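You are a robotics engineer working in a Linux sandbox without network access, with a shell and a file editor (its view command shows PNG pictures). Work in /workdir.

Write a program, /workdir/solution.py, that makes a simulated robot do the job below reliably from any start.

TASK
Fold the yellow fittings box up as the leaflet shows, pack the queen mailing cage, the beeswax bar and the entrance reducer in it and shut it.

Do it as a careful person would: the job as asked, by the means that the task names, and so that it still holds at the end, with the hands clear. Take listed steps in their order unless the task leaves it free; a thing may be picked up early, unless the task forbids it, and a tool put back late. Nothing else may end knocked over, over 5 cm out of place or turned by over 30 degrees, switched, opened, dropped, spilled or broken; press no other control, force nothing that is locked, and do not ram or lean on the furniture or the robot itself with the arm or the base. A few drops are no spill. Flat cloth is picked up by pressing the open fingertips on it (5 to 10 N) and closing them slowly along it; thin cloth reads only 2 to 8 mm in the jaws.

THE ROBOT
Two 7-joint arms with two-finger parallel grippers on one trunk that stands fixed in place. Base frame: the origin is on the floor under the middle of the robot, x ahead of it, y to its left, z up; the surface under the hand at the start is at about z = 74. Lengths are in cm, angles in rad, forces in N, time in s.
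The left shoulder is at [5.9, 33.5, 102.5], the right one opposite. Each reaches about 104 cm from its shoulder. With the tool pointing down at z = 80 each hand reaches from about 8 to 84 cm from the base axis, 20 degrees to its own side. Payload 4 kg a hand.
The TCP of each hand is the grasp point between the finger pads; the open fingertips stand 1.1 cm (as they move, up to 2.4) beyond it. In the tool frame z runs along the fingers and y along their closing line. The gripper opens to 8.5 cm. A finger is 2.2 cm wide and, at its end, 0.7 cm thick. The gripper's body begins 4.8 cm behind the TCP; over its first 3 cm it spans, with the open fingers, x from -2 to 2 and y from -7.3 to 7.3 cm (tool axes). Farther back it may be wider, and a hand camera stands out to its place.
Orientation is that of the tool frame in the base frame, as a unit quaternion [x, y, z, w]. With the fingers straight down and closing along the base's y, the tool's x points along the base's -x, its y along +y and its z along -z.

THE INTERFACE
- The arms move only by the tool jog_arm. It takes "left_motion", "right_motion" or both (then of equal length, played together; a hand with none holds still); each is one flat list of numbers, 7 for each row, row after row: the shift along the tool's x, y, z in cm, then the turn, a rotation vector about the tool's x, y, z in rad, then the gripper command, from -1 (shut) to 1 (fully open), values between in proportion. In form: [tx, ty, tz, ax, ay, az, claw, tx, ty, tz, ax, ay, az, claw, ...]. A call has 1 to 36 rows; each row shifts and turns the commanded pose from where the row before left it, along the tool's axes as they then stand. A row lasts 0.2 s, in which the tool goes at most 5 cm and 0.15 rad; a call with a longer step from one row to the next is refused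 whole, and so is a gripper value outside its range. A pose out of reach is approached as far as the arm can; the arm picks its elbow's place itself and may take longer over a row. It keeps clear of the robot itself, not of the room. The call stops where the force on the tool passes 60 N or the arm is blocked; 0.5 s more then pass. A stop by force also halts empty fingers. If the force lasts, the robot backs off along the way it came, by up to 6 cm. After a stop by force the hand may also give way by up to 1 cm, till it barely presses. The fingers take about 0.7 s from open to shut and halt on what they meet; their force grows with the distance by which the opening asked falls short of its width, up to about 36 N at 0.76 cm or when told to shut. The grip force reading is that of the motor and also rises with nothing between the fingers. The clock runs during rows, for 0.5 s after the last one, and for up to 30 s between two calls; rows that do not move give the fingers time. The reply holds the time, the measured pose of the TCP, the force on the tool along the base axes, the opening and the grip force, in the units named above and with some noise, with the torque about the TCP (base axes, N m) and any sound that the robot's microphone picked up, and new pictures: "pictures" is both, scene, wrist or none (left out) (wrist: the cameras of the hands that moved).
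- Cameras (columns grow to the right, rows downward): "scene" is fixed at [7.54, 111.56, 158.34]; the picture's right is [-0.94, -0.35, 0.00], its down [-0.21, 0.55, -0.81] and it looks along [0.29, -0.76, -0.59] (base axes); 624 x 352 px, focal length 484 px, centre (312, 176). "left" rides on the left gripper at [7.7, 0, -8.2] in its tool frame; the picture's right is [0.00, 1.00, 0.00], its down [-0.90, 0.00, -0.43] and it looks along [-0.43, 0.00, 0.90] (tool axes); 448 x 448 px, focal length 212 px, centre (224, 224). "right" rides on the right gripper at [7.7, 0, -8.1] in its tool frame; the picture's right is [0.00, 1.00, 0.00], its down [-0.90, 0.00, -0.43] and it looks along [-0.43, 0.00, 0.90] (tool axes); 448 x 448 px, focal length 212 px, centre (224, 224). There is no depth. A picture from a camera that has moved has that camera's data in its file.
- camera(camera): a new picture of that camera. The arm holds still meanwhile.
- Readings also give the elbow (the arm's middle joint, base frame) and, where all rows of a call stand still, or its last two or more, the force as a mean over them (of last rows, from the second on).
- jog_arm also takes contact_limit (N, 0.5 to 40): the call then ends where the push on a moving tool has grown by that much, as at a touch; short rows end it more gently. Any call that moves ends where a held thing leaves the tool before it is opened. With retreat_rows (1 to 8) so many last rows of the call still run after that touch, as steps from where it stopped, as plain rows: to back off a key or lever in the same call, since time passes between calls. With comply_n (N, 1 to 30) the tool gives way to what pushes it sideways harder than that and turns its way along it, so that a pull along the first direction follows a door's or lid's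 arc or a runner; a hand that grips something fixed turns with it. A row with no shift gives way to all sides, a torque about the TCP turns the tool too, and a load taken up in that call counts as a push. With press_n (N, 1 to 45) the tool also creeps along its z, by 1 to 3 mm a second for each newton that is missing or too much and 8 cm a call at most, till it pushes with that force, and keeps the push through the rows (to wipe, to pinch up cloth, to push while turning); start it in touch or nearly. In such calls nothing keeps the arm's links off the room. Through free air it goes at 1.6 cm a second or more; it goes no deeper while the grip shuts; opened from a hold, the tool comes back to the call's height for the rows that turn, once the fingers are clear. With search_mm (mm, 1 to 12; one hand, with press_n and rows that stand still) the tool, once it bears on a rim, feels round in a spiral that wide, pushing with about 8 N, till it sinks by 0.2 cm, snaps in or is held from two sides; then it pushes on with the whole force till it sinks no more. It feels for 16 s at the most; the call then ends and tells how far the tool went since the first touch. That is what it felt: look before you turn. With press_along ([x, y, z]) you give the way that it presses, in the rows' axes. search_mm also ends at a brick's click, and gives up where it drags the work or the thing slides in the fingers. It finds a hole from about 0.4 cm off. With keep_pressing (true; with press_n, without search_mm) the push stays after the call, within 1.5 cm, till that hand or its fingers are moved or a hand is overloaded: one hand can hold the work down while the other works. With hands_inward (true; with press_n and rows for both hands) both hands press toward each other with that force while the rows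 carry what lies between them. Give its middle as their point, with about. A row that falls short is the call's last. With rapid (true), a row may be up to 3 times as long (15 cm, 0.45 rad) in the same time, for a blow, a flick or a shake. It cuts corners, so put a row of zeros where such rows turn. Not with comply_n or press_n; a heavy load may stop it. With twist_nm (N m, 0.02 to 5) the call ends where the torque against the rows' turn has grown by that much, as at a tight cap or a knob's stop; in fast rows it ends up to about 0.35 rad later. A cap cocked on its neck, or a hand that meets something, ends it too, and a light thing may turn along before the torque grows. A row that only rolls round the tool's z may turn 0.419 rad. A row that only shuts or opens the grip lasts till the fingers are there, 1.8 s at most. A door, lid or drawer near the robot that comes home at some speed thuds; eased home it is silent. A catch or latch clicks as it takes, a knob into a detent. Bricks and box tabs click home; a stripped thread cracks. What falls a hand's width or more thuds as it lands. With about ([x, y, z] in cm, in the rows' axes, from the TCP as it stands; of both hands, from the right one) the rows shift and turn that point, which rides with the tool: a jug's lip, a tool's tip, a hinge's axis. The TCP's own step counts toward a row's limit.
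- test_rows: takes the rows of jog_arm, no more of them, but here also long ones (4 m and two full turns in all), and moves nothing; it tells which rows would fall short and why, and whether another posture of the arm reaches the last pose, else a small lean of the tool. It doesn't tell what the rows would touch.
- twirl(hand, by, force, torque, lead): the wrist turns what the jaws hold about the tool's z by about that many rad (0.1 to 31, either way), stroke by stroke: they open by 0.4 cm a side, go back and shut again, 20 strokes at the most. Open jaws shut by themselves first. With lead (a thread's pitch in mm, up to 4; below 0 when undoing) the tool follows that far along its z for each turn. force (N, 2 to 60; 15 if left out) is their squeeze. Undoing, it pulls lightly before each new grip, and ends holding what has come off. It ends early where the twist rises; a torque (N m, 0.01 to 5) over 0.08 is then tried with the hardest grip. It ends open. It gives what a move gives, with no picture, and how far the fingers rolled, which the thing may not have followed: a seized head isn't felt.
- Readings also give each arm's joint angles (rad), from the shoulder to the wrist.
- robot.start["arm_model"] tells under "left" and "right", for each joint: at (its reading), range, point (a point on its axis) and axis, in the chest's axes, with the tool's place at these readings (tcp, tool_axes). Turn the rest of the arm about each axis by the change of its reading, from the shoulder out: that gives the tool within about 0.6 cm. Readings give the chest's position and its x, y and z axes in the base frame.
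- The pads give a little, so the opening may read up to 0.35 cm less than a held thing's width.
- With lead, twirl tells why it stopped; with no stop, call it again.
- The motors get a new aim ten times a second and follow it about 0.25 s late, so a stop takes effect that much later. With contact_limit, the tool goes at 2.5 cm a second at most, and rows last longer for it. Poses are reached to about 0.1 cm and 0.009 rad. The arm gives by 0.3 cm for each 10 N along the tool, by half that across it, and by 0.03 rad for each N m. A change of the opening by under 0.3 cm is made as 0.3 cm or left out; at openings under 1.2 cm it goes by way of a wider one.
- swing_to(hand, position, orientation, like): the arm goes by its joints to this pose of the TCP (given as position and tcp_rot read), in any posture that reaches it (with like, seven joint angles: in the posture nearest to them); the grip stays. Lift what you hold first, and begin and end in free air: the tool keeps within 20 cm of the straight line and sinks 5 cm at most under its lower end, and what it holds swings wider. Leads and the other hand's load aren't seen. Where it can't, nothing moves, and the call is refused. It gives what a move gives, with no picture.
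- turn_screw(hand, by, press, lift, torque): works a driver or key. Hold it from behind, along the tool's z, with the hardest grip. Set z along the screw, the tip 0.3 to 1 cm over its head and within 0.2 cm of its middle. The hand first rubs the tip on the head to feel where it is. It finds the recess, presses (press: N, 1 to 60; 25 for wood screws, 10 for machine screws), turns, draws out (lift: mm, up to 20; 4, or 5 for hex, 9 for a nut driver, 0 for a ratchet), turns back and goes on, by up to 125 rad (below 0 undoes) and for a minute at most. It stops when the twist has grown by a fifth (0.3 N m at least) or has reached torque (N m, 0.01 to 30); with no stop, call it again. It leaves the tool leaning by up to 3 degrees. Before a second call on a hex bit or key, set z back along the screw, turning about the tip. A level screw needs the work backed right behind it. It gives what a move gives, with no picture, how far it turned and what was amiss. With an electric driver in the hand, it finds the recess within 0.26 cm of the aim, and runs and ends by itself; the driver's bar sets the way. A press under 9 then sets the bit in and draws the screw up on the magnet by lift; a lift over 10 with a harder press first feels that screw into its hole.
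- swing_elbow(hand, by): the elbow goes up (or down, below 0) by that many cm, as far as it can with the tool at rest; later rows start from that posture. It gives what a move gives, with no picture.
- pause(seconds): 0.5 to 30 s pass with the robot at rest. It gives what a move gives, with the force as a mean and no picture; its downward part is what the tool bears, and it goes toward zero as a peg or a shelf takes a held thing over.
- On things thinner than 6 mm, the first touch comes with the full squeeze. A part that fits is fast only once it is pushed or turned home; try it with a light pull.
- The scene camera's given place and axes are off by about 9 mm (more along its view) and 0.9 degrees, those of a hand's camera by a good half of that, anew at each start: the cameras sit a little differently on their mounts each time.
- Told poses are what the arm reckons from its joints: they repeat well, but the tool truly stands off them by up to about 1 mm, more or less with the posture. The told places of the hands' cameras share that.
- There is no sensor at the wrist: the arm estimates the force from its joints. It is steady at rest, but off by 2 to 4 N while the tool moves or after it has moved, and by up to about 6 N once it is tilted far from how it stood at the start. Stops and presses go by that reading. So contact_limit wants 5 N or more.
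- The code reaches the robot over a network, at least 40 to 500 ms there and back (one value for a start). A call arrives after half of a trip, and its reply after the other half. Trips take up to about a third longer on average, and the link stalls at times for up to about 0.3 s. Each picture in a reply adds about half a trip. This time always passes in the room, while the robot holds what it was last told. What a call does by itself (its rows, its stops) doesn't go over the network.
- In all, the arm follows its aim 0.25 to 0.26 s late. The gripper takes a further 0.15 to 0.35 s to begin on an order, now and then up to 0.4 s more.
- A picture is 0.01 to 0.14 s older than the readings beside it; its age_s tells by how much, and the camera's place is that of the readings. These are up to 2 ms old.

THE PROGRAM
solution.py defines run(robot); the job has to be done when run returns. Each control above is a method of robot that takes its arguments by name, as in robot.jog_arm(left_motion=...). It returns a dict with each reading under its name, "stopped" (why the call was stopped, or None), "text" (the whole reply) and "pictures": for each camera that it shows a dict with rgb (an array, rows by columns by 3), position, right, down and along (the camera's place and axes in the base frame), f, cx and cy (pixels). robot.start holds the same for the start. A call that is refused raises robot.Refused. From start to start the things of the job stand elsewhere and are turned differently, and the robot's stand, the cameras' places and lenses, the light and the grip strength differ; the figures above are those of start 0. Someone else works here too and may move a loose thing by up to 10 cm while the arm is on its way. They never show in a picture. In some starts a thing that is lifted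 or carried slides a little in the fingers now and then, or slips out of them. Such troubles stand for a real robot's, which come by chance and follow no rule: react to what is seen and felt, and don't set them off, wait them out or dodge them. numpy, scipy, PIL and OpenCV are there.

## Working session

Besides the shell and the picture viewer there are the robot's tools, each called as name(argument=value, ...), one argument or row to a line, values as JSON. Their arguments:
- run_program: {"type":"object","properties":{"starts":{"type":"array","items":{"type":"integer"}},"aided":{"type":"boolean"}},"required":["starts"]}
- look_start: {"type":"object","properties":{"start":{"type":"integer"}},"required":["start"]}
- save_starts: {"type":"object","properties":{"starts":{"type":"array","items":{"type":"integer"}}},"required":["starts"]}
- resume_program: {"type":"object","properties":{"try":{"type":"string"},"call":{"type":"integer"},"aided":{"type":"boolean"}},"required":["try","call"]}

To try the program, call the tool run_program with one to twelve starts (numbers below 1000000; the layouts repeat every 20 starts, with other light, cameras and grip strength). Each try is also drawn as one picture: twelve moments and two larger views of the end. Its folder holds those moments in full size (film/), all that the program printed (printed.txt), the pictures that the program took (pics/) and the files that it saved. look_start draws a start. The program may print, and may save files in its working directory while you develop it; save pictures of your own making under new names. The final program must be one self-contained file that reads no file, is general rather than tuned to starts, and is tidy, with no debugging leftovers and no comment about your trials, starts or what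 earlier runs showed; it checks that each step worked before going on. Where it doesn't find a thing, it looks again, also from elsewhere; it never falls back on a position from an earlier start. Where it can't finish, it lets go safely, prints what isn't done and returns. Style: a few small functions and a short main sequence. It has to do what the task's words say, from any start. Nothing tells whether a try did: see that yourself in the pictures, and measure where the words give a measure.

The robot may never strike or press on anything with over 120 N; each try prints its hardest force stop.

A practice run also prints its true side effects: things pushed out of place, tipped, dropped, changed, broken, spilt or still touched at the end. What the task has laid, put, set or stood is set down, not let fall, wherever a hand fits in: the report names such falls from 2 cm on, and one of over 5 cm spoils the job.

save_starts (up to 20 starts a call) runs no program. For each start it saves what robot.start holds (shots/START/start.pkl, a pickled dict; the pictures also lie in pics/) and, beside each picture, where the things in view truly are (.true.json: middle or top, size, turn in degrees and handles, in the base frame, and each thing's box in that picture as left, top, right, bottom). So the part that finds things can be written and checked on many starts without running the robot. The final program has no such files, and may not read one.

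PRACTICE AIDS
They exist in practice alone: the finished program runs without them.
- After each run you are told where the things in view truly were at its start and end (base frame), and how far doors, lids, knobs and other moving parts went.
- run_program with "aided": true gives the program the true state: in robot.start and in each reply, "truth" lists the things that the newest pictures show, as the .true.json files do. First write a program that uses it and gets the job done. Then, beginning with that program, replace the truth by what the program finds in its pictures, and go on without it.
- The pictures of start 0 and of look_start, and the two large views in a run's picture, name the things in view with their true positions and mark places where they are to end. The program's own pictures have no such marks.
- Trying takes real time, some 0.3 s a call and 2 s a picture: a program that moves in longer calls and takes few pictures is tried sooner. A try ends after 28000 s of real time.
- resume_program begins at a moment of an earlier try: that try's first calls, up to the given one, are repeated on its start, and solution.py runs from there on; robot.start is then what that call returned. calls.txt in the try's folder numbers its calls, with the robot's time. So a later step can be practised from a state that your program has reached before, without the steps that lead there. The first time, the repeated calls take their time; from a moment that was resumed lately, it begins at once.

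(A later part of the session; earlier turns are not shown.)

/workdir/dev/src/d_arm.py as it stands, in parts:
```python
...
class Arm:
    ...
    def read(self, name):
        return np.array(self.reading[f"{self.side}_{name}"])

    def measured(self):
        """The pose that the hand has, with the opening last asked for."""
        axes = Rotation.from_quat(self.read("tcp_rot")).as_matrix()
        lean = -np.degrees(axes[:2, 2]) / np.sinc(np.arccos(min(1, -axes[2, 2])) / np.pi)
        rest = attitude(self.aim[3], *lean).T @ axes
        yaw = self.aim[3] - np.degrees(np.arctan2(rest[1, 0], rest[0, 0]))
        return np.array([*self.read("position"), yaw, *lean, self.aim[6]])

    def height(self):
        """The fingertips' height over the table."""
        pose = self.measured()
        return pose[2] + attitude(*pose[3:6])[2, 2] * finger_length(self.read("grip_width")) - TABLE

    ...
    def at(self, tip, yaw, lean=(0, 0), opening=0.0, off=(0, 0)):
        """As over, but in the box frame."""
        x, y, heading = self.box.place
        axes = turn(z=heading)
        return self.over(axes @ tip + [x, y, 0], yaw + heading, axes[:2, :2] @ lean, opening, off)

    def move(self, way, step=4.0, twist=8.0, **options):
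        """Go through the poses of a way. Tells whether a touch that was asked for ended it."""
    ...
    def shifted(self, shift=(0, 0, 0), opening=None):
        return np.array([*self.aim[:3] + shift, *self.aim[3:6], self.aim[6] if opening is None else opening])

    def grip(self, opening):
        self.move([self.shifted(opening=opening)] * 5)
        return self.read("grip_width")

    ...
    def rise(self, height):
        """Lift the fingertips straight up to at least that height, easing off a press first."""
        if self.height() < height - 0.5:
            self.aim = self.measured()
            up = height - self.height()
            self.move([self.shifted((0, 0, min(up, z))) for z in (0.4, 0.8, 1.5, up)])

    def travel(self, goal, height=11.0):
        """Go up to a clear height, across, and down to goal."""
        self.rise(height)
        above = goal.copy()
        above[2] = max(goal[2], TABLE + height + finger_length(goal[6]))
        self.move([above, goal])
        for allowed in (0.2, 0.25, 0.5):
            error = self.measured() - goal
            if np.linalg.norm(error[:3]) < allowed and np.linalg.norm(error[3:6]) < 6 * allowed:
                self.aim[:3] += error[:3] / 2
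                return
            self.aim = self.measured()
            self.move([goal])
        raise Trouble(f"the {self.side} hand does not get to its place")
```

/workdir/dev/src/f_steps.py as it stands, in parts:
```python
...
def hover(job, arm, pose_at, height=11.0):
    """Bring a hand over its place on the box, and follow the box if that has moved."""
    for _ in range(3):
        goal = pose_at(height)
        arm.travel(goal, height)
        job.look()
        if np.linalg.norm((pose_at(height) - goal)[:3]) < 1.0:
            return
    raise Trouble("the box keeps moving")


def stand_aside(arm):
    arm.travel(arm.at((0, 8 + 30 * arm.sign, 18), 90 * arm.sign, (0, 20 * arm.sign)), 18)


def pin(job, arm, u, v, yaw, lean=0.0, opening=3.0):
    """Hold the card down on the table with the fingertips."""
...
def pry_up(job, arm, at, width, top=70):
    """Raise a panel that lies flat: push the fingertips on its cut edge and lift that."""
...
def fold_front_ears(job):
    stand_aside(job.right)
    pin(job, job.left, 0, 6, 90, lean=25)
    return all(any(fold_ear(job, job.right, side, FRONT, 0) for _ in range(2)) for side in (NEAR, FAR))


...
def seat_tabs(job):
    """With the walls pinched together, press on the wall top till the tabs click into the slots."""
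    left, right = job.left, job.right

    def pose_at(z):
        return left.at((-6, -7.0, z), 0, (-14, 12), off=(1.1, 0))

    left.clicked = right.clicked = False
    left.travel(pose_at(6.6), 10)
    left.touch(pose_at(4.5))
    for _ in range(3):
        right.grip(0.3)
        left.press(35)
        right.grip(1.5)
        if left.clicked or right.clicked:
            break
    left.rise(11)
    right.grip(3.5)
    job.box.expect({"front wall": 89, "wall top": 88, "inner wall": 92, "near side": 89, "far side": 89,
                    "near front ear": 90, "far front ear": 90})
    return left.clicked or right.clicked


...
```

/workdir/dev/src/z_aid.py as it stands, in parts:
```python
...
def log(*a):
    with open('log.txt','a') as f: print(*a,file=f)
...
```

```bash
cd /workdir; dev/l 200; cat $(ls -dt runs/* | head -1)/printed.txt | tail; cat runs/024_start4/log.txt | cut -c1-200;  tail -22 runs/019_start4/log.txt | cut -c1-160
```

```text
== 0 roll 0 t 308.0 elbow 99
      1 travel r tip [  0.   -19.74  11.05] F [2. 2. 0.] w 3.00  [0. 0.] IW=0 WT=-0 NFE=78 FFE=77 FW=0
      4 pry_up r tip [  0.01 -19.82   0.91] F [-1. -0. -0.] w 3.00  [0. 0.] IW=0 WT=-0 FW=0 FFE=77 NFE=78
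      5 touch r tip [ -0.   -19.83   0.03] F [-1.  1.  1.] w 3.00 touch [0. 0.] IW=0 WT=-0 FW=0 FFE=77 NFE=78
      6 pry_up r tip [  0.11 -18.7    0.05] F [ -3. -17.   3.] w 3.00  [0.1  0.18] IW=0 WT=0 FW=-0 NFE=78 FFE=77
      7 pry_up r tip [ -0.06 -13.2    7.8 ] F [-2. -1.  0.] w 3.00  [0.1  0.22] IW=-0 WT=12 FW=1 NFE=78 FFE=77
      8 pry_up r tip [  0.   -20.15   9.35] F [-1.  2.  1.] w 3.00  [0.12 0.22] IW=-0 WT=12 NFE=78 FFE=77 FW=1
      9 rise r tip [ -0.01 -20.2   10.96] F [-1.  2. -0.] w 3.00  [0.12 0.22] IW=-0 WT=12 NFE=78 FFE=77 FW=1
      10 travel r tip [  4.49 -20.09  10.51] F [2. 2. 2.] w 0.00  [0.12 0.2 ] IW=-0 NFE=78 FFE=77 WT=12 FW=1
  14 look3 [45.48 20.3   1.4 ] moved [0. 0. 0.] FS=82 NS=82 FBE=-35 NBE=-34 NFE=78 FFE=77 WT=12 FW=1 
      15 travel r tip [  0.04 -19.8   10.96] F [-0.  0. -0.] w 3.00  [0. 0.] IW=-0 WT=12 NFE=78 FFE=77 FW=1
      18 pry_up r tip [  0.05 -19.76   0.89] F [-1.  0.  0.] w 3.00  [-0.   -0.02] IW=-0 WT=12 FW=1 FFE=77 NFE=78
      19 touch r tip [ -0.08 -19.71   0.05] F [-0. -0.  1.] w 3.00 touch [ 0.02 -0.02] IW=-0 WT=12 FW=1 NFE=78 FFE=77
      20 pry_up r tip [  0.12 -18.71   0.04] F [ -5. -19.   6.] w 3.05  [ 0.04 -0.  ] IW=1 WT=13 FW=-0 FFE=77 NFE=78
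      21 pry_up r tip [  0.04 -13.38   7.8 ] F [-3. -2. -0.] w 3.00  [0.04 0.02] IW=9 WT=29 FW=43 FFE=78 NFE=78
      22 pry_up r tip [  0.02 -20.25   9.33] F [-2.  2. -0.] w 3.00  [0.06 0.02] IW=1 WT=13 FW=16 NFE=78 FFE=77
      23 rise r tip [  0.09 -20.25  11.01] F [-0.  1. -2.] w 3.00  [0.06 0.02] IW=1 WT=13 NFE=78 FFE=77 FW=16
      24 travel r tip [  4.53 -20.1   10.58] F [-0.  2.  1.] w 0.00  [0.06 0.02] IW=1 WT=13 NFE=78 FFE=77 FW=16
  28 look6 [45.54 20.32  1.24] moved [0. 0. 0.] FS=81 NS=82 FBE=-34 NBE=-34 IW=1 WT=13 NFE=78 FFE=77 FW=16 
      29 roll_front r tip [  4.55 -20.06   2.5 ] F [-1.  1.  0.] w 0.00  [0. 0.] IW=1 FW=16 FFE=77 NFE=78
      30 roll_front r tip [  4.58 -15.82   0.94] F [-1. -0.  1.] w 0.00  [-0.   -0.02] IW=2 WT=14 FW=18 FFE=77 NFE=78
      31 roll_front r tip [ 4.53 -8.91  6.4 ] F [ 1. -1.  2.] w 5.32  [ 0.02 -0.02] IW=8 WT=27 FFE=88 FW=84 NFE=88
      32 roll_front r tip [ 4.55 -5.81  4.59] F [-2. -3.  7.] w 5.48  [ 0.02 -0.02] FFE=104 WT=56 IW=16 FW=92 NFE=104
      33 roll_front r tip [ 4.53 -7.34  2.16] F [-2. -2.  9.] w 0.92  [ 0.02 -0.02] FFE=90 WT=58 IW=121 FW=91 NFE=90
== 33 seat 0 t 382.1 elbow -17.8
      34 rise l tip [-0.2   4.75  8.79] F [-0.  1. -0.] w 2.92  [ 0.04 -0.  ] FFE=90 WT=58 IW=120 FW=90
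      35 travel l tip [-4.95 -7.    5.68] F [1. 1. 2.] w 0.00  [ 0.04 -0.  ] FFE=90 WT=58 IW=120 FW=90 NFE=90
      36 travel l tip [-4.87 -6.89  6.89] F [1. 1. 1.] w 0.00  [ 0.04 -0.  ] FFE=90 WT=58 IW=120 FW=90 NFE=90
      37 touch l tip [-5.   -6.98  5.64] F [-0.  0.  3.] w 0.00 touch [0.   0.02] FFE=90 WT=59 IW=120 FW=90 NFE=90
      38 grip r tip [ 4.56 -7.29  2.  ] F [-0.  0. -0.] w 0.92  [-0.02  0.02] FFE=90 WT=59 IW=120 FW=90 NFE=90
      39 press l tip [-4.97 -7.05  5.51] F [-4.  5. 36.] w 0.00  [0.   0.02] FFE=90 WT=60 IW=119 FW=90 NFE=90
      40 grip r tip [ 4.55 -7.32  2.01] F [-1.  0.  0.] w 1.51  [0.02 0.02] FFE=90 WT=71 IW=106 FW=90 NFE=90
      41 grip r tip [ 4.62 -7.33  2.05] F [-1. -2.  0.] w 0.92  [0.02 0.02] FFE=90 WT=72 IW=108 FW=90 NFE=90
      42 press l tip [-4.92 -6.9   5.26] F [-3.  7. 33.] w 0.00  [ 0.02 -0.  ] FFE=90 WT=75 IW=106 FW=90 NFE=90
      43 grip r tip [ 4.53 -7.29  2.02] F [-2. -1. -0.] w 1.43  [ 0.02 -0.04] FFE=90 WT=91 IW=90 FW=90 NFE=90
   43 TEXT ['heard: click, click']
      44 rise l tip [-4.91 -6.97  9.58] F [1. 1. 1.] w 0.00  [-0.04 -0.1 ] FFE=90 WT=90 IW=89 FW=89
      45 grip r tip [ 4.57 -7.27  2.11] F [-2. -0.  0.] w 3.56  [-0.04 -0.1 ] FFE=90 WT=90 IW=89 FW=89
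DONE
  sync [48.4  16.03 74.  ] -3.2 6
        box [ 0.  -0.   0.2] -3.0 0 nS=88 fS=88 fFE=90 fBE=-34 FW=90 WT=70 IW=107
1 tight r tip [ 4.53 -7.35  2.  ] err [ 0.01 -0.03  0.  ] 0.000 F [ 0.7 -3.7 -0.4] w 0.97  elb [ 22.   3. 117.]
        box [ 0.  -0.   0.2] -3.0 0 nS=88 fS=88 fFE=90 fBE=-34 FW=90 WT=71 IW=110
[]
   TEXT ['heard: click, click']
2 press l tip [-4.93 -6.91  5.23] err [ 0.01  0.02 -0.12] 0.005 F [-3.9  5.2 33.8] w 0.0  elb [ 30.  33. 137.]
        box [ 0.  -0.   0.2] -3.0 1 nS=89 fS=89 fFE=90 fBE=-34 FW=90 WT=81 IW=99 BW=-1
['heard: click, click']
3 loose r tip [ 4.49 -7.25  2.03] err [-0.02  0.07  0.03] 0.002 F [-0.6 -2.8 -1.3] w 1.48  elb [ 22.   3. 117.]
        box [ 0.  -0.   0.4] -3.0 2 nS=90 fS=90 fFE=90 fBE=-34 FW=90 WT=93 IW=88 BW=-1
[]
6 free r tip [ 4.57 -7.26  2.08] err [0.06 0.05 0.01] 0.002 F [ 0.3  0.  -0.9] w 2.96  elb [ 22.   3. 117.]
        box [-0.5 -0.4  0.2] 0.0 0 nS=90 fS=90 fFE=90 fBE=-34 FW=89 WT=92 IW=87
[]
59 t64 r tip [-0.02 -6.64  5.2 ] err [-0.03 -0.15  0.08] 0.006 F [-0.2 -3.3  4.6] w 5.43  elb [ 25.  -4. 126.]
        box [-0.  -0.   0.1] -4.0 0 nS=81 fS=81 nFE=107 fFE=106 nBE=-34 fBE=-34 FW=93 WT=45 IW=12
60 t84 r tip [-0.02 -6.    4.47] err [-0.03 -0.12  0.36] 0.007 F [-2.1 -2.7  7.4] w 5.57  elb [ 25.  -3. 125.]
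        box [-0.  -0.   0.1] -4.0 0 nS=81 fS=81 nFE=107 fFE=107 nBE=-34 fBE=-33 FW=93 WT=59 IW=13
61 t100 r tip [-0.03 -5.67  4.4 ] err [-0.03  0.1   0.74] 0.021 F [-0.5 -2.2 11.1] w 5.04  elb [ 22.  -2. 125.]
        box [-0.  -0.   0.1] -4.0 0 nS=82 fS=82 nFE=107 fFE=107 nBE=-34 fBE=-33 FW=92 WT=54 IW=30
62 t118 r tip [-0.03 -5.73  4.15] err [-0.03  0.17  1.04] 0.013 F [-4.1 -4.5 17.6] w 4.56  elb [ 20.   1. 124.]
        box [-0.  -0.   0.1] -4.0 0 nS=85 fS=85 nFE=105 fFE=105 nBE=-34 fBE=-33 FW=91 WT=49 IW=50
64 t135 r tip [-0.01 -6.18  2.81] err [-0.02 -0.03  0.23] 0.008 F [-0.6 -3.3  2.8] w 3.29  elb [ 18.   3. 121.]
        box [-0.  -0.   0.1] -4.0 0 nS=87 fS=87 nFE=94 fFE=93 nBE=-34 fBE=-33 FW=91 WT=66 IW=66
65 t150 r tip [ 0.01 -6.52  2.45] err [ 0.01 -0.02  0.27] 0.003 F [ 0.2 -1.8  3.5] w 2.64  elb [ 18.   4. 119.]
        box [-0.  -0.   0.1] -4.0 0 nS=87 fS=88 nFE=92 fFE=92 nBE=-34 fBE=-33 FW=90 WT=65 IW=82
66 t162 r tip [-0.   -6.84  2.17] err [-0.   -0.03  0.3 ] 0.000 F [ 0.7 -3.8  6.5] w 2.07  elb [ 18.   4. 119.]
        box [-0.  -0.   0.1] -4.0 0 nS=87 fS=88 nFE=91 fFE=90 nBE=-34 fBE=-33 FW=89 WT=66 IW=93
67 t172 r tip [ 0.03 -7.17  1.93] err [ 0.03 -0.07  0.22] 0.005 F [ 0.2 -3.9  5. ] w 1.48  elb [ 18.   4. 119.]
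        box [-0.  -0.   0.1] -4.0 0 nS=88 fS=88 nFE=90 fFE=90 nBE=-34 fBE=-33 FW=90 WT=67 IW=103
68 t180 r tip [ 0.   -7.33  1.75] err [-0.   -0.02  0.09] 0.005 F [2.8 0.3 1.9] w 1.08  elb [ 18.   4. 119.]
        box [-0.  -0.   0.1] -4.0 0 nS=88 fS=88 nFE=90 fFE=90 nBE=-34 fBE=-33 FW=90 WT=65 IW=112
69 pinch r tip [ 0.01 -7.39  1.74] err [ 0.01 -0.05 -0.05] 0.006 F [ 0.3 -1.7 -1.6] w 0.91  elb [ 19.   4. 119.]
        box [-0.  -0.   0.1] -4.0 0 nS=88 fS=88 nFE=90 fFE=90 nBE=-34 fBE=-33 FW=90 WT=65 IW=114
70 free r tip [ 0.   -7.33  8.96] err [-0.    0.   -0.03] 0.002 F [ 1.5 -1.  -0.5] w 2.96  elb [ 18.   2. 122.]
        box [-0.  -0.   0.1] -4.0 0 nS=86 fS=85 nFE=89 fFE=83 nBE=-34 fBE=-33 FW=52 WT=37 IW=64
```

```bash
cd /workdir/dev/src; python3 - <<'E'
s=open('d_arm.py').read()
old=s[s.index("        if self.height() < height - 0.5:"):s.index("    def travel")]
new='''        for _ in range(2):
            up = height - self.height()
            if up > 0.5:
                self.aim = self.measured()
                self.move([self.shifted((0, 0, min(up, z))) for z in (0.5, 1.0, 2.0, up)])
                self.aim = self.measured()

'''
open('d_arm.py','w').write(s.replace(old,new))
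s=open('f_steps.py').read()
s=s.replace("right.grip(1.5)\n        if left","right.grip(1.22)\n        if left")
s=s.replace("""    stand_aside(job.right)
    pin(job, job.left, 0, 6, 90, lean=25)""","""    job.left.travel(job.left.at((0, 14, 12), 90))
    stand_aside(job.right)
    pin(job, job.left, 0, 6, 90, lean=25)""")
open('f_steps.py','w').write(s)
E
../mk2 "'roll'" "'seat'" "('front wall','wall top','inner wall')"
```

```text
(no output)
```

resume_program(
  try="044_start3",
  call=169,
  aided=true,
)

```text
start 3: the program ran to its end; ended at 414 s after 47 calls; force stops 0; side effects: none; picture: runs/046_start3/film.png
truly, at the start (base frame, cm): yellow fittings box middle [58.8, 3.2, 74.2], turned 1.0 degrees; queen mailing cage middle [43.7, -24.8, 75.0], turned -91.0 degrees; yellow fittings box inside top [58.8, 3.4, 74.3], turned 1.0 degrees; beeswax bar middle [51.6, -24.8, 74.9], turned 68.0 degrees; entrance reducer middle [63.5, -13.3, 75.2], turned -106.0 degrees; yellow fittings box left back ear middle [47.5, 13.1, 74.2], turned to 0.0 degrees (shut 90.0, open 0.0); yellow fittings box left side middle [47.7, 3.0, 74.2], turned to -0.0 degrees (shut 90.0, open 0.0); yellow fittings box left lid wing middle [48.4, 23.0, 74.1], turned to 0.0 degrees (shut 90.0, open 0.0); yellow fittings box back wall middle [58.6, 13.3, 74.1], turned to -0.0 degrees (shut 90.0, open 0.0); yellow fittings box left front ear middle [47.9, -7.2, 74.2], turned to -0.0 degrees (shut 90.0, open 0.0); yellow fittings box lid middle [58.4, 22.8, 74.1], turned to 0.0 degrees (shut 90.0, open 0.0); yellow fittings box inner wall middle [59.0, -12.3, 74.1], turned to 0.0 degrees (shut 90.0, open 0.0); yellow fittings box front wall middle [58.9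, -6.9, 74.2], turned to -0.0 degrees (shut 90.0, open 0.0); yellow fittings box wall top middle [59.0, -9.6, 74.1], turned to 0.0 degrees (shut 90.0, open 0.0); yellow fittings box right back ear middle [69.6, 13.4, 74.2], turned to 0.0 degrees (shut 90.0, open 0.0); yellow fittings box lid flap middle [58.3, 31.9, 74.1], turned to 0.0 degrees (shut 90.0, open 0.0)
truly, at the end (base frame, cm): yellow fittings box middle [45.6, 20.4, 74.2], turned 1.0 degrees; yellow fittings box inside top [45.6, 20.5, 74.3], turned 1.0 degrees; beeswax bar middle [51.6, -24.8, 74.9], turned 68.0 degrees; entrance reducer middle [57.1, -18.0, 74.9], turned 0.0 degrees; yellow fittings box right front ear middle [51.5, 13.2, 76.6], turned to 89.6 degrees (shut 90.0, open 0.0); yellow fittings box wall top middle [45.7, 13.0, 79.0], turned to 88.2 degrees (shut 90.0, open 0.0); yellow fittings box inner wall middle [45.7, 13.4, 76.6], turned to 91.0 degrees (shut 90.0, open 0.0); yellow fittings box front wall middle [45.7, 12.7, 76.6], turned to 89.4 degrees (shut 90.0, open 0.0); yellow fittings box right side middle [54.2, 20.6, 76.6], turned to 89.2 degrees (shut 90.0, open 0.0); yellow fittings box left side middle [36.9, 20.2, 76.6], turned to 89.2 degrees (shut 90.0, open 0.0); yellow fittings box right back ear middle [55.5, 30.2, 76.5], turned to -34.2 degrees (shut 90.0, open 0.0); yellow fittings box back wall middle [45.3, 30.4, 74.2], turned to -0.0 degrees (shut 90.0, open 0.0); yellow fittings box left back ear middle [35.1, 29.7, 76.5], turned to -34.3 degrees (shut 90.0, open 0.0); yellow fittings box lid middle [45.1, 40.0, 74.1], turned to 0.0 degrees (shut 90.0, open 0.0); yellow fittings box right lid wing middle [55.1, 40.5, 74.2], turned to 0.3 degrees (shut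 90.0, open 0.0); yellow fittings box left lid wing middle [35.1, 40.1, 74.2], turned to 0.6 degrees (shut 90.0, open 0.0)
truly, parts that move: yellow fittings box left back ear turns from 90 (shut) to 0 (open) degrees: 0 at the start, -34.4 to 0 on the way, -34.3 at the end; yellow fittings box left side turns from 90 (shut) to 0 (open) degrees: -0 at the start, -0 to 89.2 on the way, 89.2 at the end; yellow fittings box left lid wing turns from 90 (shut) to 0 (open) degrees: 0 at the start, 0 to 0.6 on the way, 0.6 at the end; yellow fittings box back wall turns from 90 (shut) to 0 (open) degrees: -0 at the start, -1.2 to 0.4 on the way, -0 at the end; yellow fittings box left front ear turns from 90 (shut) to 0 (open) degrees: -0 at the start, -0 to 104.6 on the way, 89.6 at the end; yellow fittings box lid turns from 90 (shut) to 0 (open) degrees: 0 at the start, -0.5 to 0 on the way, 0 at the end; yellow fittings box inner wall turns from 90 (shut) to 0 (open) degrees: 0 at the start, -1 to 120.1 on the way, 91 at the end; yellow fittings box front wall turns from 90 (shut) to 0 (open) degrees: -0 at the start, -0.1 to 92.3 on the way, 89.4 at the end
```

```bash
cd /workdir; dev/l 200 | grep -v "travel\|rise" | tail -28
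```

```text
== 0 roll 0 t 308.0 elbow 99
      4 pry_up r tip [ -0.   -19.86   0.84] F [-1.  1.  1.] w 3.00  [0. 0.] IW=0 WT=-0 FW=0
      5 touch r tip [ -0.04 -19.8    0.02] F [-0.  1.  2.] w 3.00 touch [0. 0.] IW=0 WT=-0 FW=0
      6 pry_up r tip [  0.11 -18.69   0.04] F [ -3. -17.   6.] w 3.00  [0.08 0.12] IW=0 WT=-0 FW=-0
      7 pry_up r tip [  0.04 -13.25   7.8 ] F [-1.  0. -1.] w 3.00  [0.1 0.2] IW=-1 WT=9 FW=0
      8 pry_up r tip [  0.03 -20.29   9.37] F [-1.  2.  0.] w 3.00  [0.1 0.2] IW=-1 WT=9 FW=0
  14 look3 [45.46 20.28  1.24] moved [0. 0. 0.] FS=82 NS=82 FBE=-35 NBE=-34 NFE=78 FFE=77 WT=9 FW=0 
      18 pry_up r tip [ -0.04 -19.75   0.86] F [-2. -0. -0.] w 3.00  [0. 0.] IW=-1 WT=9 FW=0
      19 touch r tip [ -0.11 -19.67   0.04] F [-1.  0.  1.] w 3.00 touch [-0.   -0.02] IW=-1 WT=9 FW=0
      20 pry_up r tip [  0.14 -18.78   0.06] F [ -5. -19.   7.] w 3.00  [ 0.06 -0.  ] IW=-1 WT=9 FW=-0
      21 pry_up r tip [  0.16 -13.34   7.86] F [-2. -2. -1.] w 2.97  [0.06 0.04] IW=10 WT=27 FW=43
      22 pry_up r tip [  0.08 -20.26   9.31] F [-2.  2. -0.] w 3.00  [0.08 0.04] IW=1 WT=11 FW=16
  28 look6 [45.54 20.32  1.24] moved [0. 0. 0.] FS=81 NS=82 FBE=-34 NBE=-34 WT=11 NFE=78 FFE=77 FW=16 
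      29 roll_front r tip [  4.52 -20.05   2.54] F [0. 1. 1.] w 0.00  [0. 0.] IW=1 WT=11 FW=16
      30 roll_front r tip [  4.53 -15.86   0.93] F [-1. -1.  1.] w 0.00  [-0.   -0.02] IW=1 WT=12 FW=19
      31 roll_front r tip [ 4.53 -8.99  6.4 ] F [ 0. -1.  3.] w 5.37  [-0.   -0.02] IW=7 WT=22 FW=86
      32 roll_front r tip [ 4.53 -5.9   4.58] F [-1. -2.  7.] w 5.48  [ 0.02 -0.02] WT=56 IW=14 FW=92
      33 roll_front r tip [ 4.56 -5.91  4.53] F [-3. -3.  4.] w 4.00 touch [ 0.02 -0.02] WT=49 IW=40 FW=92
   33 STOP stopped in row 7 (right hand): the held thing left the tool; the commanded pose is now the measured one
      34 roll_front r tip [ 4.6  -7.35  2.21] F [-4. -4. 11.] w 0.92  [ 0.02 -0.02] WT=59 IW=120 FW=90
== 34 seat 0 t 384.2 elbow -17.6
      38 touch l tip [-4.95 -6.96  5.61] F [1. 1. 3.] w 0.00 touch [0.04 0.1 ] WT=60 IW=119 FW=90
      39 grip r tip [ 4.64 -7.25  2.19] F [-2.  1. -0.] w 0.92  [0.06 0.1 ] WT=60 IW=119 FW=90
      40 press l tip [-4.88 -7.02  5.49] F [-2.  4. 35.] w 0.00  [0.08 0.1 ] WT=64 IW=115 FW=90
      41 grip r tip [ 4.61 -7.29  2.22] F [-3. -1. -0.] w 1.24  [0.08 0.06] WT=87 IW=93 FW=90
   41 TEXT ['heard: click, click']
      44 grip r tip [ 4.65 -7.28  2.29] F [-2. -1. -0.] w 3.56  [0.02 0.06] WT=88 IW=91 FW=89
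DONE
```

```bash
cd /workdir/dev/src; sed -i 's/    for _ in range(3):\n        pry_up/XX/' f_steps.py; python3 - <<'E'
s=open('f_steps.py').read()
s=s.replace("    for _ in range(3):\n        pry_up(job, arm, at, 10.0","    for _ in range(5):\n        pry_up(job, arm, at, 10.0")
open('f_steps.py','w').write(s)
E
../mk2; cat > ../ll <<'E'
#!/bin/bash
# ll N [cols]: logs of the newest N runs
for d in $(ls -dt /workdir/runs/* | head -${1:-1} | tac); do echo "#### $d"; cut -c1-${2:-170} $d/log.txt; tail -5 $d/printed.txt; done
E
chmod +x ../ll
```

```text
(no output)
```

run_program(
  starts=[16],
  aided=true,
)

```text
start 16: the program ran to its end; ended at 676 s after 403 calls; force stops 0; side effects: kit box flap is still touched; picture: runs/047_start16/film.png
truly, at the start (base frame, cm): yellow fittings box middle [35.7, 20.1, 74.1], turned 7.0 degrees; queen mailing cage middle [56.1, -3.7, 75.0], turned -153.0 degrees; yellow fittings box inside top [35.7, 20.3, 74.3], turned 7.0 degrees; beeswax bar middle [36.9, -4.1, 74.9], turned 31.0 degrees; entrance reducer middle [44.8, -19.3, 74.9], turned -11.0 degrees; fittings box leaflet middle [67.1, 27.4, 87.3], turned -88.0 degrees; yellow fittings box right back ear middle [45.5, 31.4, 74.1], turned to 0.0 degrees (shut 90.0, open 0.0); yellow fittings box right side middle [46.7, 21.5, 74.1], turned to 0.0 degrees (shut 90.0, open 0.0); yellow fittings box right lid wing middle [43.2, 41.1, 74.1], turned to 0.0 degrees (shut 90.0, open 0.0); yellow fittings box inner wall middle [37.6, 4.7, 74.1], turned to 0.0 degrees (shut 90.0, open 0.0); yellow fittings box back wall middle [34.5, 30.1, 74.1], turned to -0.0 degrees (shut 90.0, open 0.0); yellow fittings box right front ear middle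 [48.0, 11.3, 74.1], turned to -0.0 degrees (shut 90.0, open 0.0); yellow fittings box wall top middle [37.3, 7.4, 74.1], turned to -0.0 degrees (shut 90.0, open 0.0); yellow fittings box lid middle [33.3, 39.6, 74.1], turned to 0.0 degrees (shut 90.0, open 0.0); yellow fittings box front wall middle [37.0, 10.1, 74.1], turned to -0.0 degrees (shut 90.0, open 0.0); yellow fittings box lid flap middle [32.2, 48.6, 74.1], turned to 0.0 degrees (shut 90.0, open 0.0)
truly, at the end (base frame, cm): yellow fittings box middle [39.0, 15.9, 74.1], turned -1.0 degrees; queen mailing cage middle [33.8, 13.5, 75.3], turned 97.0 degrees; yellow fittings box inside top [39.0, 16.1, 74.3], turned -1.0 degrees; beeswax bar middle [43.6, 14.0, 75.2], turned -96.0 degrees; entrance reducer middle [39.0, 15.9, 75.2], turned -91.0 degrees; yellow fittings box lid flap middle [39.0, 17.8, 87.5], turned to 51.1 degrees (shut 90.0, open 0.0); yellow fittings box lid middle [39.1, 23.9, 81.6], turned to 106.4 degrees (shut 90.0, open 0.0); yellow fittings box right lid wing middle [47.0, 22.2, 80.7], turned to 98.6 degrees (shut 90.0, open 0.0); yellow fittings box wall top middle [38.9, 8.6, 79.0], turned to 86.4 degrees (shut 90.0, open 0.0); yellow fittings box right side middle [47.7, 15.8, 76.6], turned to 89.0 degrees (shut 90.0, open 0.0); yellow fittings box right back ear middle [46.8, 20.6, 76.6], turned to 159.3 degrees (shut 90.0, open 0.0); yellow fittings box inner wall middle [38.9, 8.9, 76.6], turned to 92.7 degrees (shut 90.0, open 0.0); yellow fittings box right front ear middle [44.7, 8.5, 76.6], turned to 89.6 degrees (shut 90.0, open 0.0); yellow fittings box left lid wing middle [31.1, 22.4, 80.7], turned to 98.8 degrees (shut 90.0, open 0.0); yellow fittings box front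 wall middle [38.9, 8.2, 76.6], turned to 89.4 degrees (shut 90.0, open 0.0); yellow fittings box left side middle [30.3, 16.0, 76.6], turned to 89.0 degrees (shut 90.0, open 0.0)
truly, parts that move: yellow fittings box right back ear turns from 90 (shut) to 0 (open) degrees: 0 at the start, -74.9 to 172 on the way, 159.3 at the end; yellow fittings box right side turns from 90 (shut) to 0 (open) degrees: 0 at the start, 0 to 160.2 on the way, 89 at the end; yellow fittings box right lid wing turns from 90 (shut) to 0 (open) degrees: 0 at the start, 0 to 107.3 on the way, 98.6 at the end; yellow fittings box inner wall turns from 90 (shut) to 0 (open) degrees: 0 at the start, -0.5 to 120.6 on the way, 92.7 at the end; yellow fittings box back wall turns from 90 (shut) to 0 (open) degrees: -0 at the start, -1.6 to 33.3 on the way, 33.3 at the end; yellow fittings box right front ear turns from 90 (shut) to 0 (open) degrees: -0 at the start, -75 to 104.9 on the way, 89.6 at the end; yellow fittings box wall top turns from 90 (shut) to 0 (open) degrees: -0 at the start, -0 to 90.4 on the way, 86.4 at the end; yellow fittings box lid turns from 90 (shut) to 0 (open) degrees: 0 at the start, -0.7 to 127 on the way, 106.4 at the end
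```

```bash
cd /workdir; dev/ll 1 200
```

```text
#### /workdir/runs/047_start16
== 0 survey 0 t 0.0 elbow 99
work [37.97 20.    0.  ] foot [56.72 48.05 87.3 ] [58.19  6.08 87.3 ]
== 16 clear queen mailing cage 0 t 28.9 elbow -32.61
== 18 clear beeswax bar 0 t 30.3 elbow -30.31
  aside beeswax bar (8.88, 39, -6)
== 34 clear beeswax bar 1 t 56.9 elbow -30.29
== 37 clear entrance reducer 0 t 61.5 elbow -30.79
== 39 slide 0 t 62.6 elbow -30.79
   49 STOP stopped in row 3 (left hand): the held thing left the tool; the commanded pose is now the measured one
== 51 slide 1 t 86.8 elbow -30.79
  55 look9 [36.8  20.16  2.99] moved [-1.17  0.16  2.99]  
   64 STOP stopped in row 3 (left hand): the held thing left the tool; the commanded pose is now the measured one
== 66 slide 2 t 109.6 elbow -9.59
  70 look11 [37.54 20.26  1.75] moved [-0.43  0.26  1.75]  
== 70 near side 0 t 111.6 elbow -9.39
  88 look14 [38.04 20.24  1.75] moved [ 0.5  -0.02  0.  ] NS=25 
   97 STOP stopped in row 4 (right hand): the held thing left the tool; the commanded pose is now the measured one
   99 STOP stopped in row 3 (left hand): the held thing left the tool; the commanded pose is now the measured one
  102 look16 [37.98 20.24  1.59] moved [-0.06  0.   -0.16] NS=85 NBE=-34 NFE=-34 
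== 102 far side 0 t 155.8 elbow -9.19
  120 look19 [37.98 20.36  1.59] moved [-0.04  0.1   0.  ] NBE=-34 NFE=-34 FS=29 
   130 STOP stopped in row 3 (right hand): the held thing left the tool; the commanded pose is now the measured one
  133 look21 [38.02 20.44  1.59] moved [ 0.04  0.08 -0.  ] FS=85 FFE=-35 FBE=-35 NBE=-34 NFE=-34 
== 133 front ears 0 t 197.9 elbow -9.7
  148 look24 [38.04 20.44  1.75] moved [0.02 0.   0.16] NFE=78 NS=81 FBE=-35 NBE=-34 
  154 look26 [38.04 20.44  1.75] moved [0. 0. 0.] FFE=77 FS=82 NS=81 FBE=-35 NBE=-34 NFE=78 
== 154 roll 0 t 238.1 elbow -32.5
  168 look29 [38.08 20.64  1.59] moved [0. 0. 0.] FS=82 NS=82 FBE=-35 NBE=-34 FFE=77 NFE=77 WT=8 FW=0 
  182 look32 [38.12 20.7   1.4 ] moved [0. 0. 0.] FS=82 NS=81 FBE=-35 NBE=-34 IW=1 WT=11 FFE=77 NFE=78 FW=15 
== 187 seat 0 t 296.2 elbow -40.11
   188 STOP stopped in row 5 (left hand): the held thing left the tool; the commanded pose is now the measured one
   197 TEXT ['heard: click, click']
== 200 back ears 0 t 321.6 elbow -3.81
  206 look33 [37.96 20.66  2.45] moved [-0.16 -0.04  1.05]  
  214 look35 [38.02 20.76  2.29] moved [0. 0. 0.] NBE=79 FBE=-34 
  220 look37 [38.02 20.76  2.29] moved [0. 0. 0.] FBE=79 NBE=79 
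== 220 raise 0 t 360.2 elbow -6.59
  227 look38 [38.03 20.81  1.99] moved [ 0.01  0.05 -0.29] FLA=1 LID=46 MISSING ['back wall']
== 227 lay 0 t 376.9 elbow -7.69
== 231 crease 0 t 390.4 elbow -6.59
  251 look42 [38.04 20.99  1.93] moved [-0.01  0.02 -0.25] LID=4 NBE=79 FLA=35 FBE=79 
  258 look44 [38.04 20.99  1.93] moved [0. 0. 0.] LID=3 NBE=79 FLA=51 FBE=79 
  269 look46 [37.87 21.16  2.25] moved [-0.16  0.18  0.31] LID=3 NBE=79 FLA=51 FBE=79 FW=28 
  277 look48 [37.87 21.19  1.99] moved [-0.01  0.02 -0.25] LID=3 NBE=79 FW=88 FLA=51 FBE=79 
   279 STOP stopped in row 6 (right hand): the held thing left the tool; the commanded pose is now the measured one
  299 look52 [38.57 21.59  1.99] moved [ 0.65  0.3  -0.11] LID=3 BW=1 FBE=79 FLA=51 NBE=79 NW=24 
  307 look54 [38.57 21.61  1.99] moved [-0.    0.02 -0.01] LID=3 BW=1 FBE=79 NW=88 FLA=51 NBE=79 
   309 STOP stopped in row 6 (right hand): the held thing left the tool; the commanded pose is now the measured one
== 310 stand 0 t 502.9 elbow -6.59
  322 look56 [38.6  21.54  2.31] moved [ 0.03  0.   -0.05] IW=94 FLA=51 LID=46 MISSING ['back wall']
== 324 pack queen mailing cage 0 t 533.9 elbow -8.3
  336 look59 [38.64 20.51  2.67] moved [ 0.04 -1.03  0.36]  
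== 341 pack beeswax bar 0 t 565.4 elbow -26.89
  353 look62 [38.33 19.69  1.99] moved [-0.3  -0.82 -0.69]  
== 358 pack entrance reducer 0 t 594.9 elbow -26.12
== 375 shut 0 t 622.8 elbow -30.88
   390 STOP stopped in row 4 (right hand): the held thing left the tool; the commanded pose is now the measured one
   393 STOP stopped in row 4 (left hand): the held thing left the tool; the commanded pose is now the measured one
  396 look68 [38.98 15.92 -0.72] moved [ 0.35 -3.59 -3.39] FLA=51 LID=106 FW=99 FBE=159 NW=99 
  400 look69 [38.98 15.92 -0.72] moved [0. 0. 0.] FLA=51 LID=106 FW=99 FBE=159 NW=99 
  402 look70 [38.98 15.92 -0.72] moved [0. 0. 0.] FLA=51 LID=106 FW=99 FBE=159 NW=99 
DONE
```

```bash
cd /workdir; ls; ls dev dev/src; wc -l dev/src/*; cat dev/mk2; cat dev/src/a_head.py dev/src/d_arm.py
```

```text
__pycache__
dev
pics
runs
shots
solution.py
start0
dev:
fk.py
hands.py
l
lib0.py
lib1.py
lib2.py
ll
mk
mk2
mont.py
rect.py
src
steps.py

dev/src:
a_head.py
d_arm.py
f_steps.py
g_rest.py
y_aided.py
z_aid.py
   34 dev/src/a_head.py
  147 dev/src/d_arm.py
  325 dev/src/f_steps.py
  114 dev/src/g_rest.py
   83 dev/src/y_aided.py
   43 dev/src/z_aid.py
  746 total
#!/bin/bash
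# mk2 [first] [last] [verbose panels]: aided build
cd /workdir/dev/src; cat a_head.py d_arm.py f_steps.py g_rest.py z_aid.py y_aided.py > /workdir/solution.py
echo "FIRST=${1:-None}; LAST=${2:-None}; VERBOSE=${3:-None}" >> /workdir/solution.py; python3 -m py_compile /workdir/solution.py
"""Fold the yellow fittings box as its leaflet shows, pack the three things and shut it.

Lengths are in cm and angles in degrees. The box frame stands on the table under the middle of
the box's floor: u runs across the box, away from the robot, and v along it, toward the lid.
A hand's pose is the vector (x, y, z of the TCP, yaw, lean toward x, lean toward y, opening);
at yaw 0 its camera is on the robot's side, and the lean is the way that its wrist is tipped.
"""
import re

import cv2
import numpy as np
from scipy.spatial.transform import Rotation

TABLE = 74.0
NEAR, FAR = -1, 1
FRONT, BACK = -1, 1


class Trouble(Exception):
    """A step did not go as it should."""


def sin(angle):
    return np.sin(np.radians(angle))


def cos(angle):
    return np.cos(np.radians(angle))


def turn(x=0.0, y=0.0, z=0.0):
    return Rotation.from_rotvec([x, y, z], degrees=True).as_matrix()


# ---------------------------------------------------------------- the arms

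DOWN = np.diag([-1.0, 1.0, -1.0])
WRIST = 33.3


def attitude(yaw, lean_x, lean_y):
    return turn(-lean_y, lean_x) @ turn(z=yaw) @ DOWN


def finger_length(opening):
    """How far the fingertips stand beyond the TCP."""
    return np.interp(opening, [2.1, 4.24, 6.44, 7.5, 8.52], [2.39, 2.23, 1.76, 1.45, 1.07])


def in_steps(start, way, step, twist=8.0):
    """The poses of the rows that lead from start through the poses of a way."""
    rows = []
    for goal in way:
        change = goal - start
        angle = abs(change[3]) + np.hypot(*change[4:6])
        count = int(max(np.linalg.norm(change[:3]) / step, angle / twist)) + 1
        rows += [np.append((start + change * k / count)[:6], goal[6]) for k in range(1, count + 1)]
        start = goal
    return rows


def as_motion(start, rows):
    """Poses as the flat list of steps that jog_arm takes."""
    motion = []
    for row in rows:
        axes = attitude(*start[3:6])
        motion += [*axes.T @ (row - start)[:3],
                   *Rotation.from_matrix(axes.T @ attitude(*row[3:6])).as_rotvec(),
                   np.clip(row[6] / 4.26 - 1, -1, 1)]
        start = row
    return [float(value) for value in motion]


class Arm:
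    def __init__(self, robot, side, box):
        self.robot, self.side, self.box = robot, side, box
        self.sign = 1 if side == "left" else -1
        self.shoulder = np.add(robot.start["arm_model"][side]["point"][1], robot.start["chest position"])
        self.reading, self.carrying, self.clicked = robot.start, False, False
        roll = np.degrees(self.read("joint angles")[6])
        self.aim = np.array([0, 0, 0, self.sign * (160 - roll), 0, 0, self.read("grip_width")])
        self.aim = self.measured()

    def read(self, name):
        return np.array(self.reading[f"{self.side}_{name}"])

    def measured(self):
        """The pose that the hand has, with the opening last asked for."""
        axes = Rotation.from_quat(self.read("tcp_rot")).as_matrix()
        lean = -np.degrees(axes[:2, 2]) / np.sinc(np.arccos(min(1, -axes[2, 2])) / np.pi)
        rest = attitude(self.aim[3], *lean).T @ axes
        yaw = self.aim[3] - np.degrees(np.arctan2(rest[1, 0], rest[0, 0]))
        return np.array([*self.read("position"), yaw, *lean, self.aim[6]])

    def height(self):
        """The fingertips' height over the table."""
        pose = self.measured()
        return pose[2] + attitude(*pose[3:6])[2, 2] * finger_length(self.read("grip_width")) - TABLE

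    def over(self, tip, yaw, lean=(0, 0), opening=0.0, off=(0, 0)):
        """The pose that brings the point off of the fingertips to tip, given in the base frame.

        The hand leans a little more or less where its wrist would be too near to the
        shoulder or too far from it.
        """
        tip, lean = np.add(tip, [0, 0, TABLE]), np.array(lean, float)
        for _ in range(3):
            arm = tip - WRIST * attitude(0, *lean)[:, 2] - self.shoulder
            span = np.linalg.norm(arm)
            excess = span - np.clip(span, 25.5, 71.5)
            lean -= np.degrees(excess / WRIST) * arm[:2] / np.linalg.norm(arm[:2])
        tcp = tip - attitude(yaw, *lean) @ [*off, finger_length(opening)]
        return np.array([*tcp, yaw, *lean, opening])

    def at(self, tip, yaw, lean=(0, 0), opening=0.0, off=(0, 0)):
        """As over, but in the box frame."""
        x, y, heading = self.box.place
        axes = turn(z=heading)
        return self.over(axes @ tip + [x, y, 0], yaw + heading, axes[:2, :2] @ lean, opening, off)

    def move(self, way, step=4.0, twist=8.0, **options):
        """Go through the poses of a way. Tells whether a touch that was asked for ended it."""
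        rows = in_steps(self.aim, way, step, twist)
        while rows:
            motion = {self.side + "_motion": as_motion(self.aim, rows[:36])}
            self.reading = self.robot.jog_arm(**motion, **options)
            self.clicked |= "click" in self.reading["text"]
            why = self.reading["stopped"] or ""
            done = int(re.search(r"row (\d+)|$", why)[1] or 36)
            self.aim, rows = rows[:done][-1], rows[done:]
            if "as was asked" in why:
                self.aim = np.append(self.measured()[:3], self.aim[3:])
                return True
            if why or "press_n" in options:
                goal, self.aim = self.aim, self.measured()
            if "held thing left" in why and not self.carrying:
                rows = in_steps(self.aim, [goal] + rows, step, twist)
            elif why:
                raise Trouble(why)
        return False

    def shifted(self, shift=(0, 0, 0), opening=None):
        return np.array([*self.aim[:3] + shift, *self.aim[3:6], self.aim[6] if opening is None else opening])

    def grip(self, opening):
        self.move([self.shifted(opening=opening)] * 5)
        return self.read("grip_width")

    def touch(self, goal):
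        return self.move([goal], step=0.25, contact_limit=5)

    def press(self, force):
        """Press straight down, and keep pressing till the hand moves again."""
        down = [float(value) for value in -attitude(*self.aim[3:6])[2]]
        self.move([self.aim] * 8, press_n=force, keep_pressing=True, press_along=down)

    def rise(self, height):
        """Lift the fingertips straight up to at least that height, easing off a press first."""
        for _ in range(2):
            up = height - self.height()
            if up > 0.5:
                self.aim = self.measured()
                self.move([self.shifted((0, 0, min(up, z))) for z in (0.5, 1.0, 2.0, up)])
                self.aim = self.measured()

    def travel(self, goal, height=11.0):
        """Go up to a clear height, across, and down to goal."""
        self.rise(height)
        above = goal.copy()
        above[2] = max(goal[2], TABLE + height + finger_length(goal[6]))
        self.move([above, goal])
        for allowed in (0.2, 0.25, 0.5):
            error = self.measured() - goal
            if np.linalg.norm(error[:3]) < allowed and np.linalg.norm(error[3:6]) < 6 * allowed:
                self.aim[:3] += error[:3] / 2
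                return
            self.aim = self.measured()
            self.move([goal])
        raise Trouble(f"the {self.side} hand does not get to its place")
```

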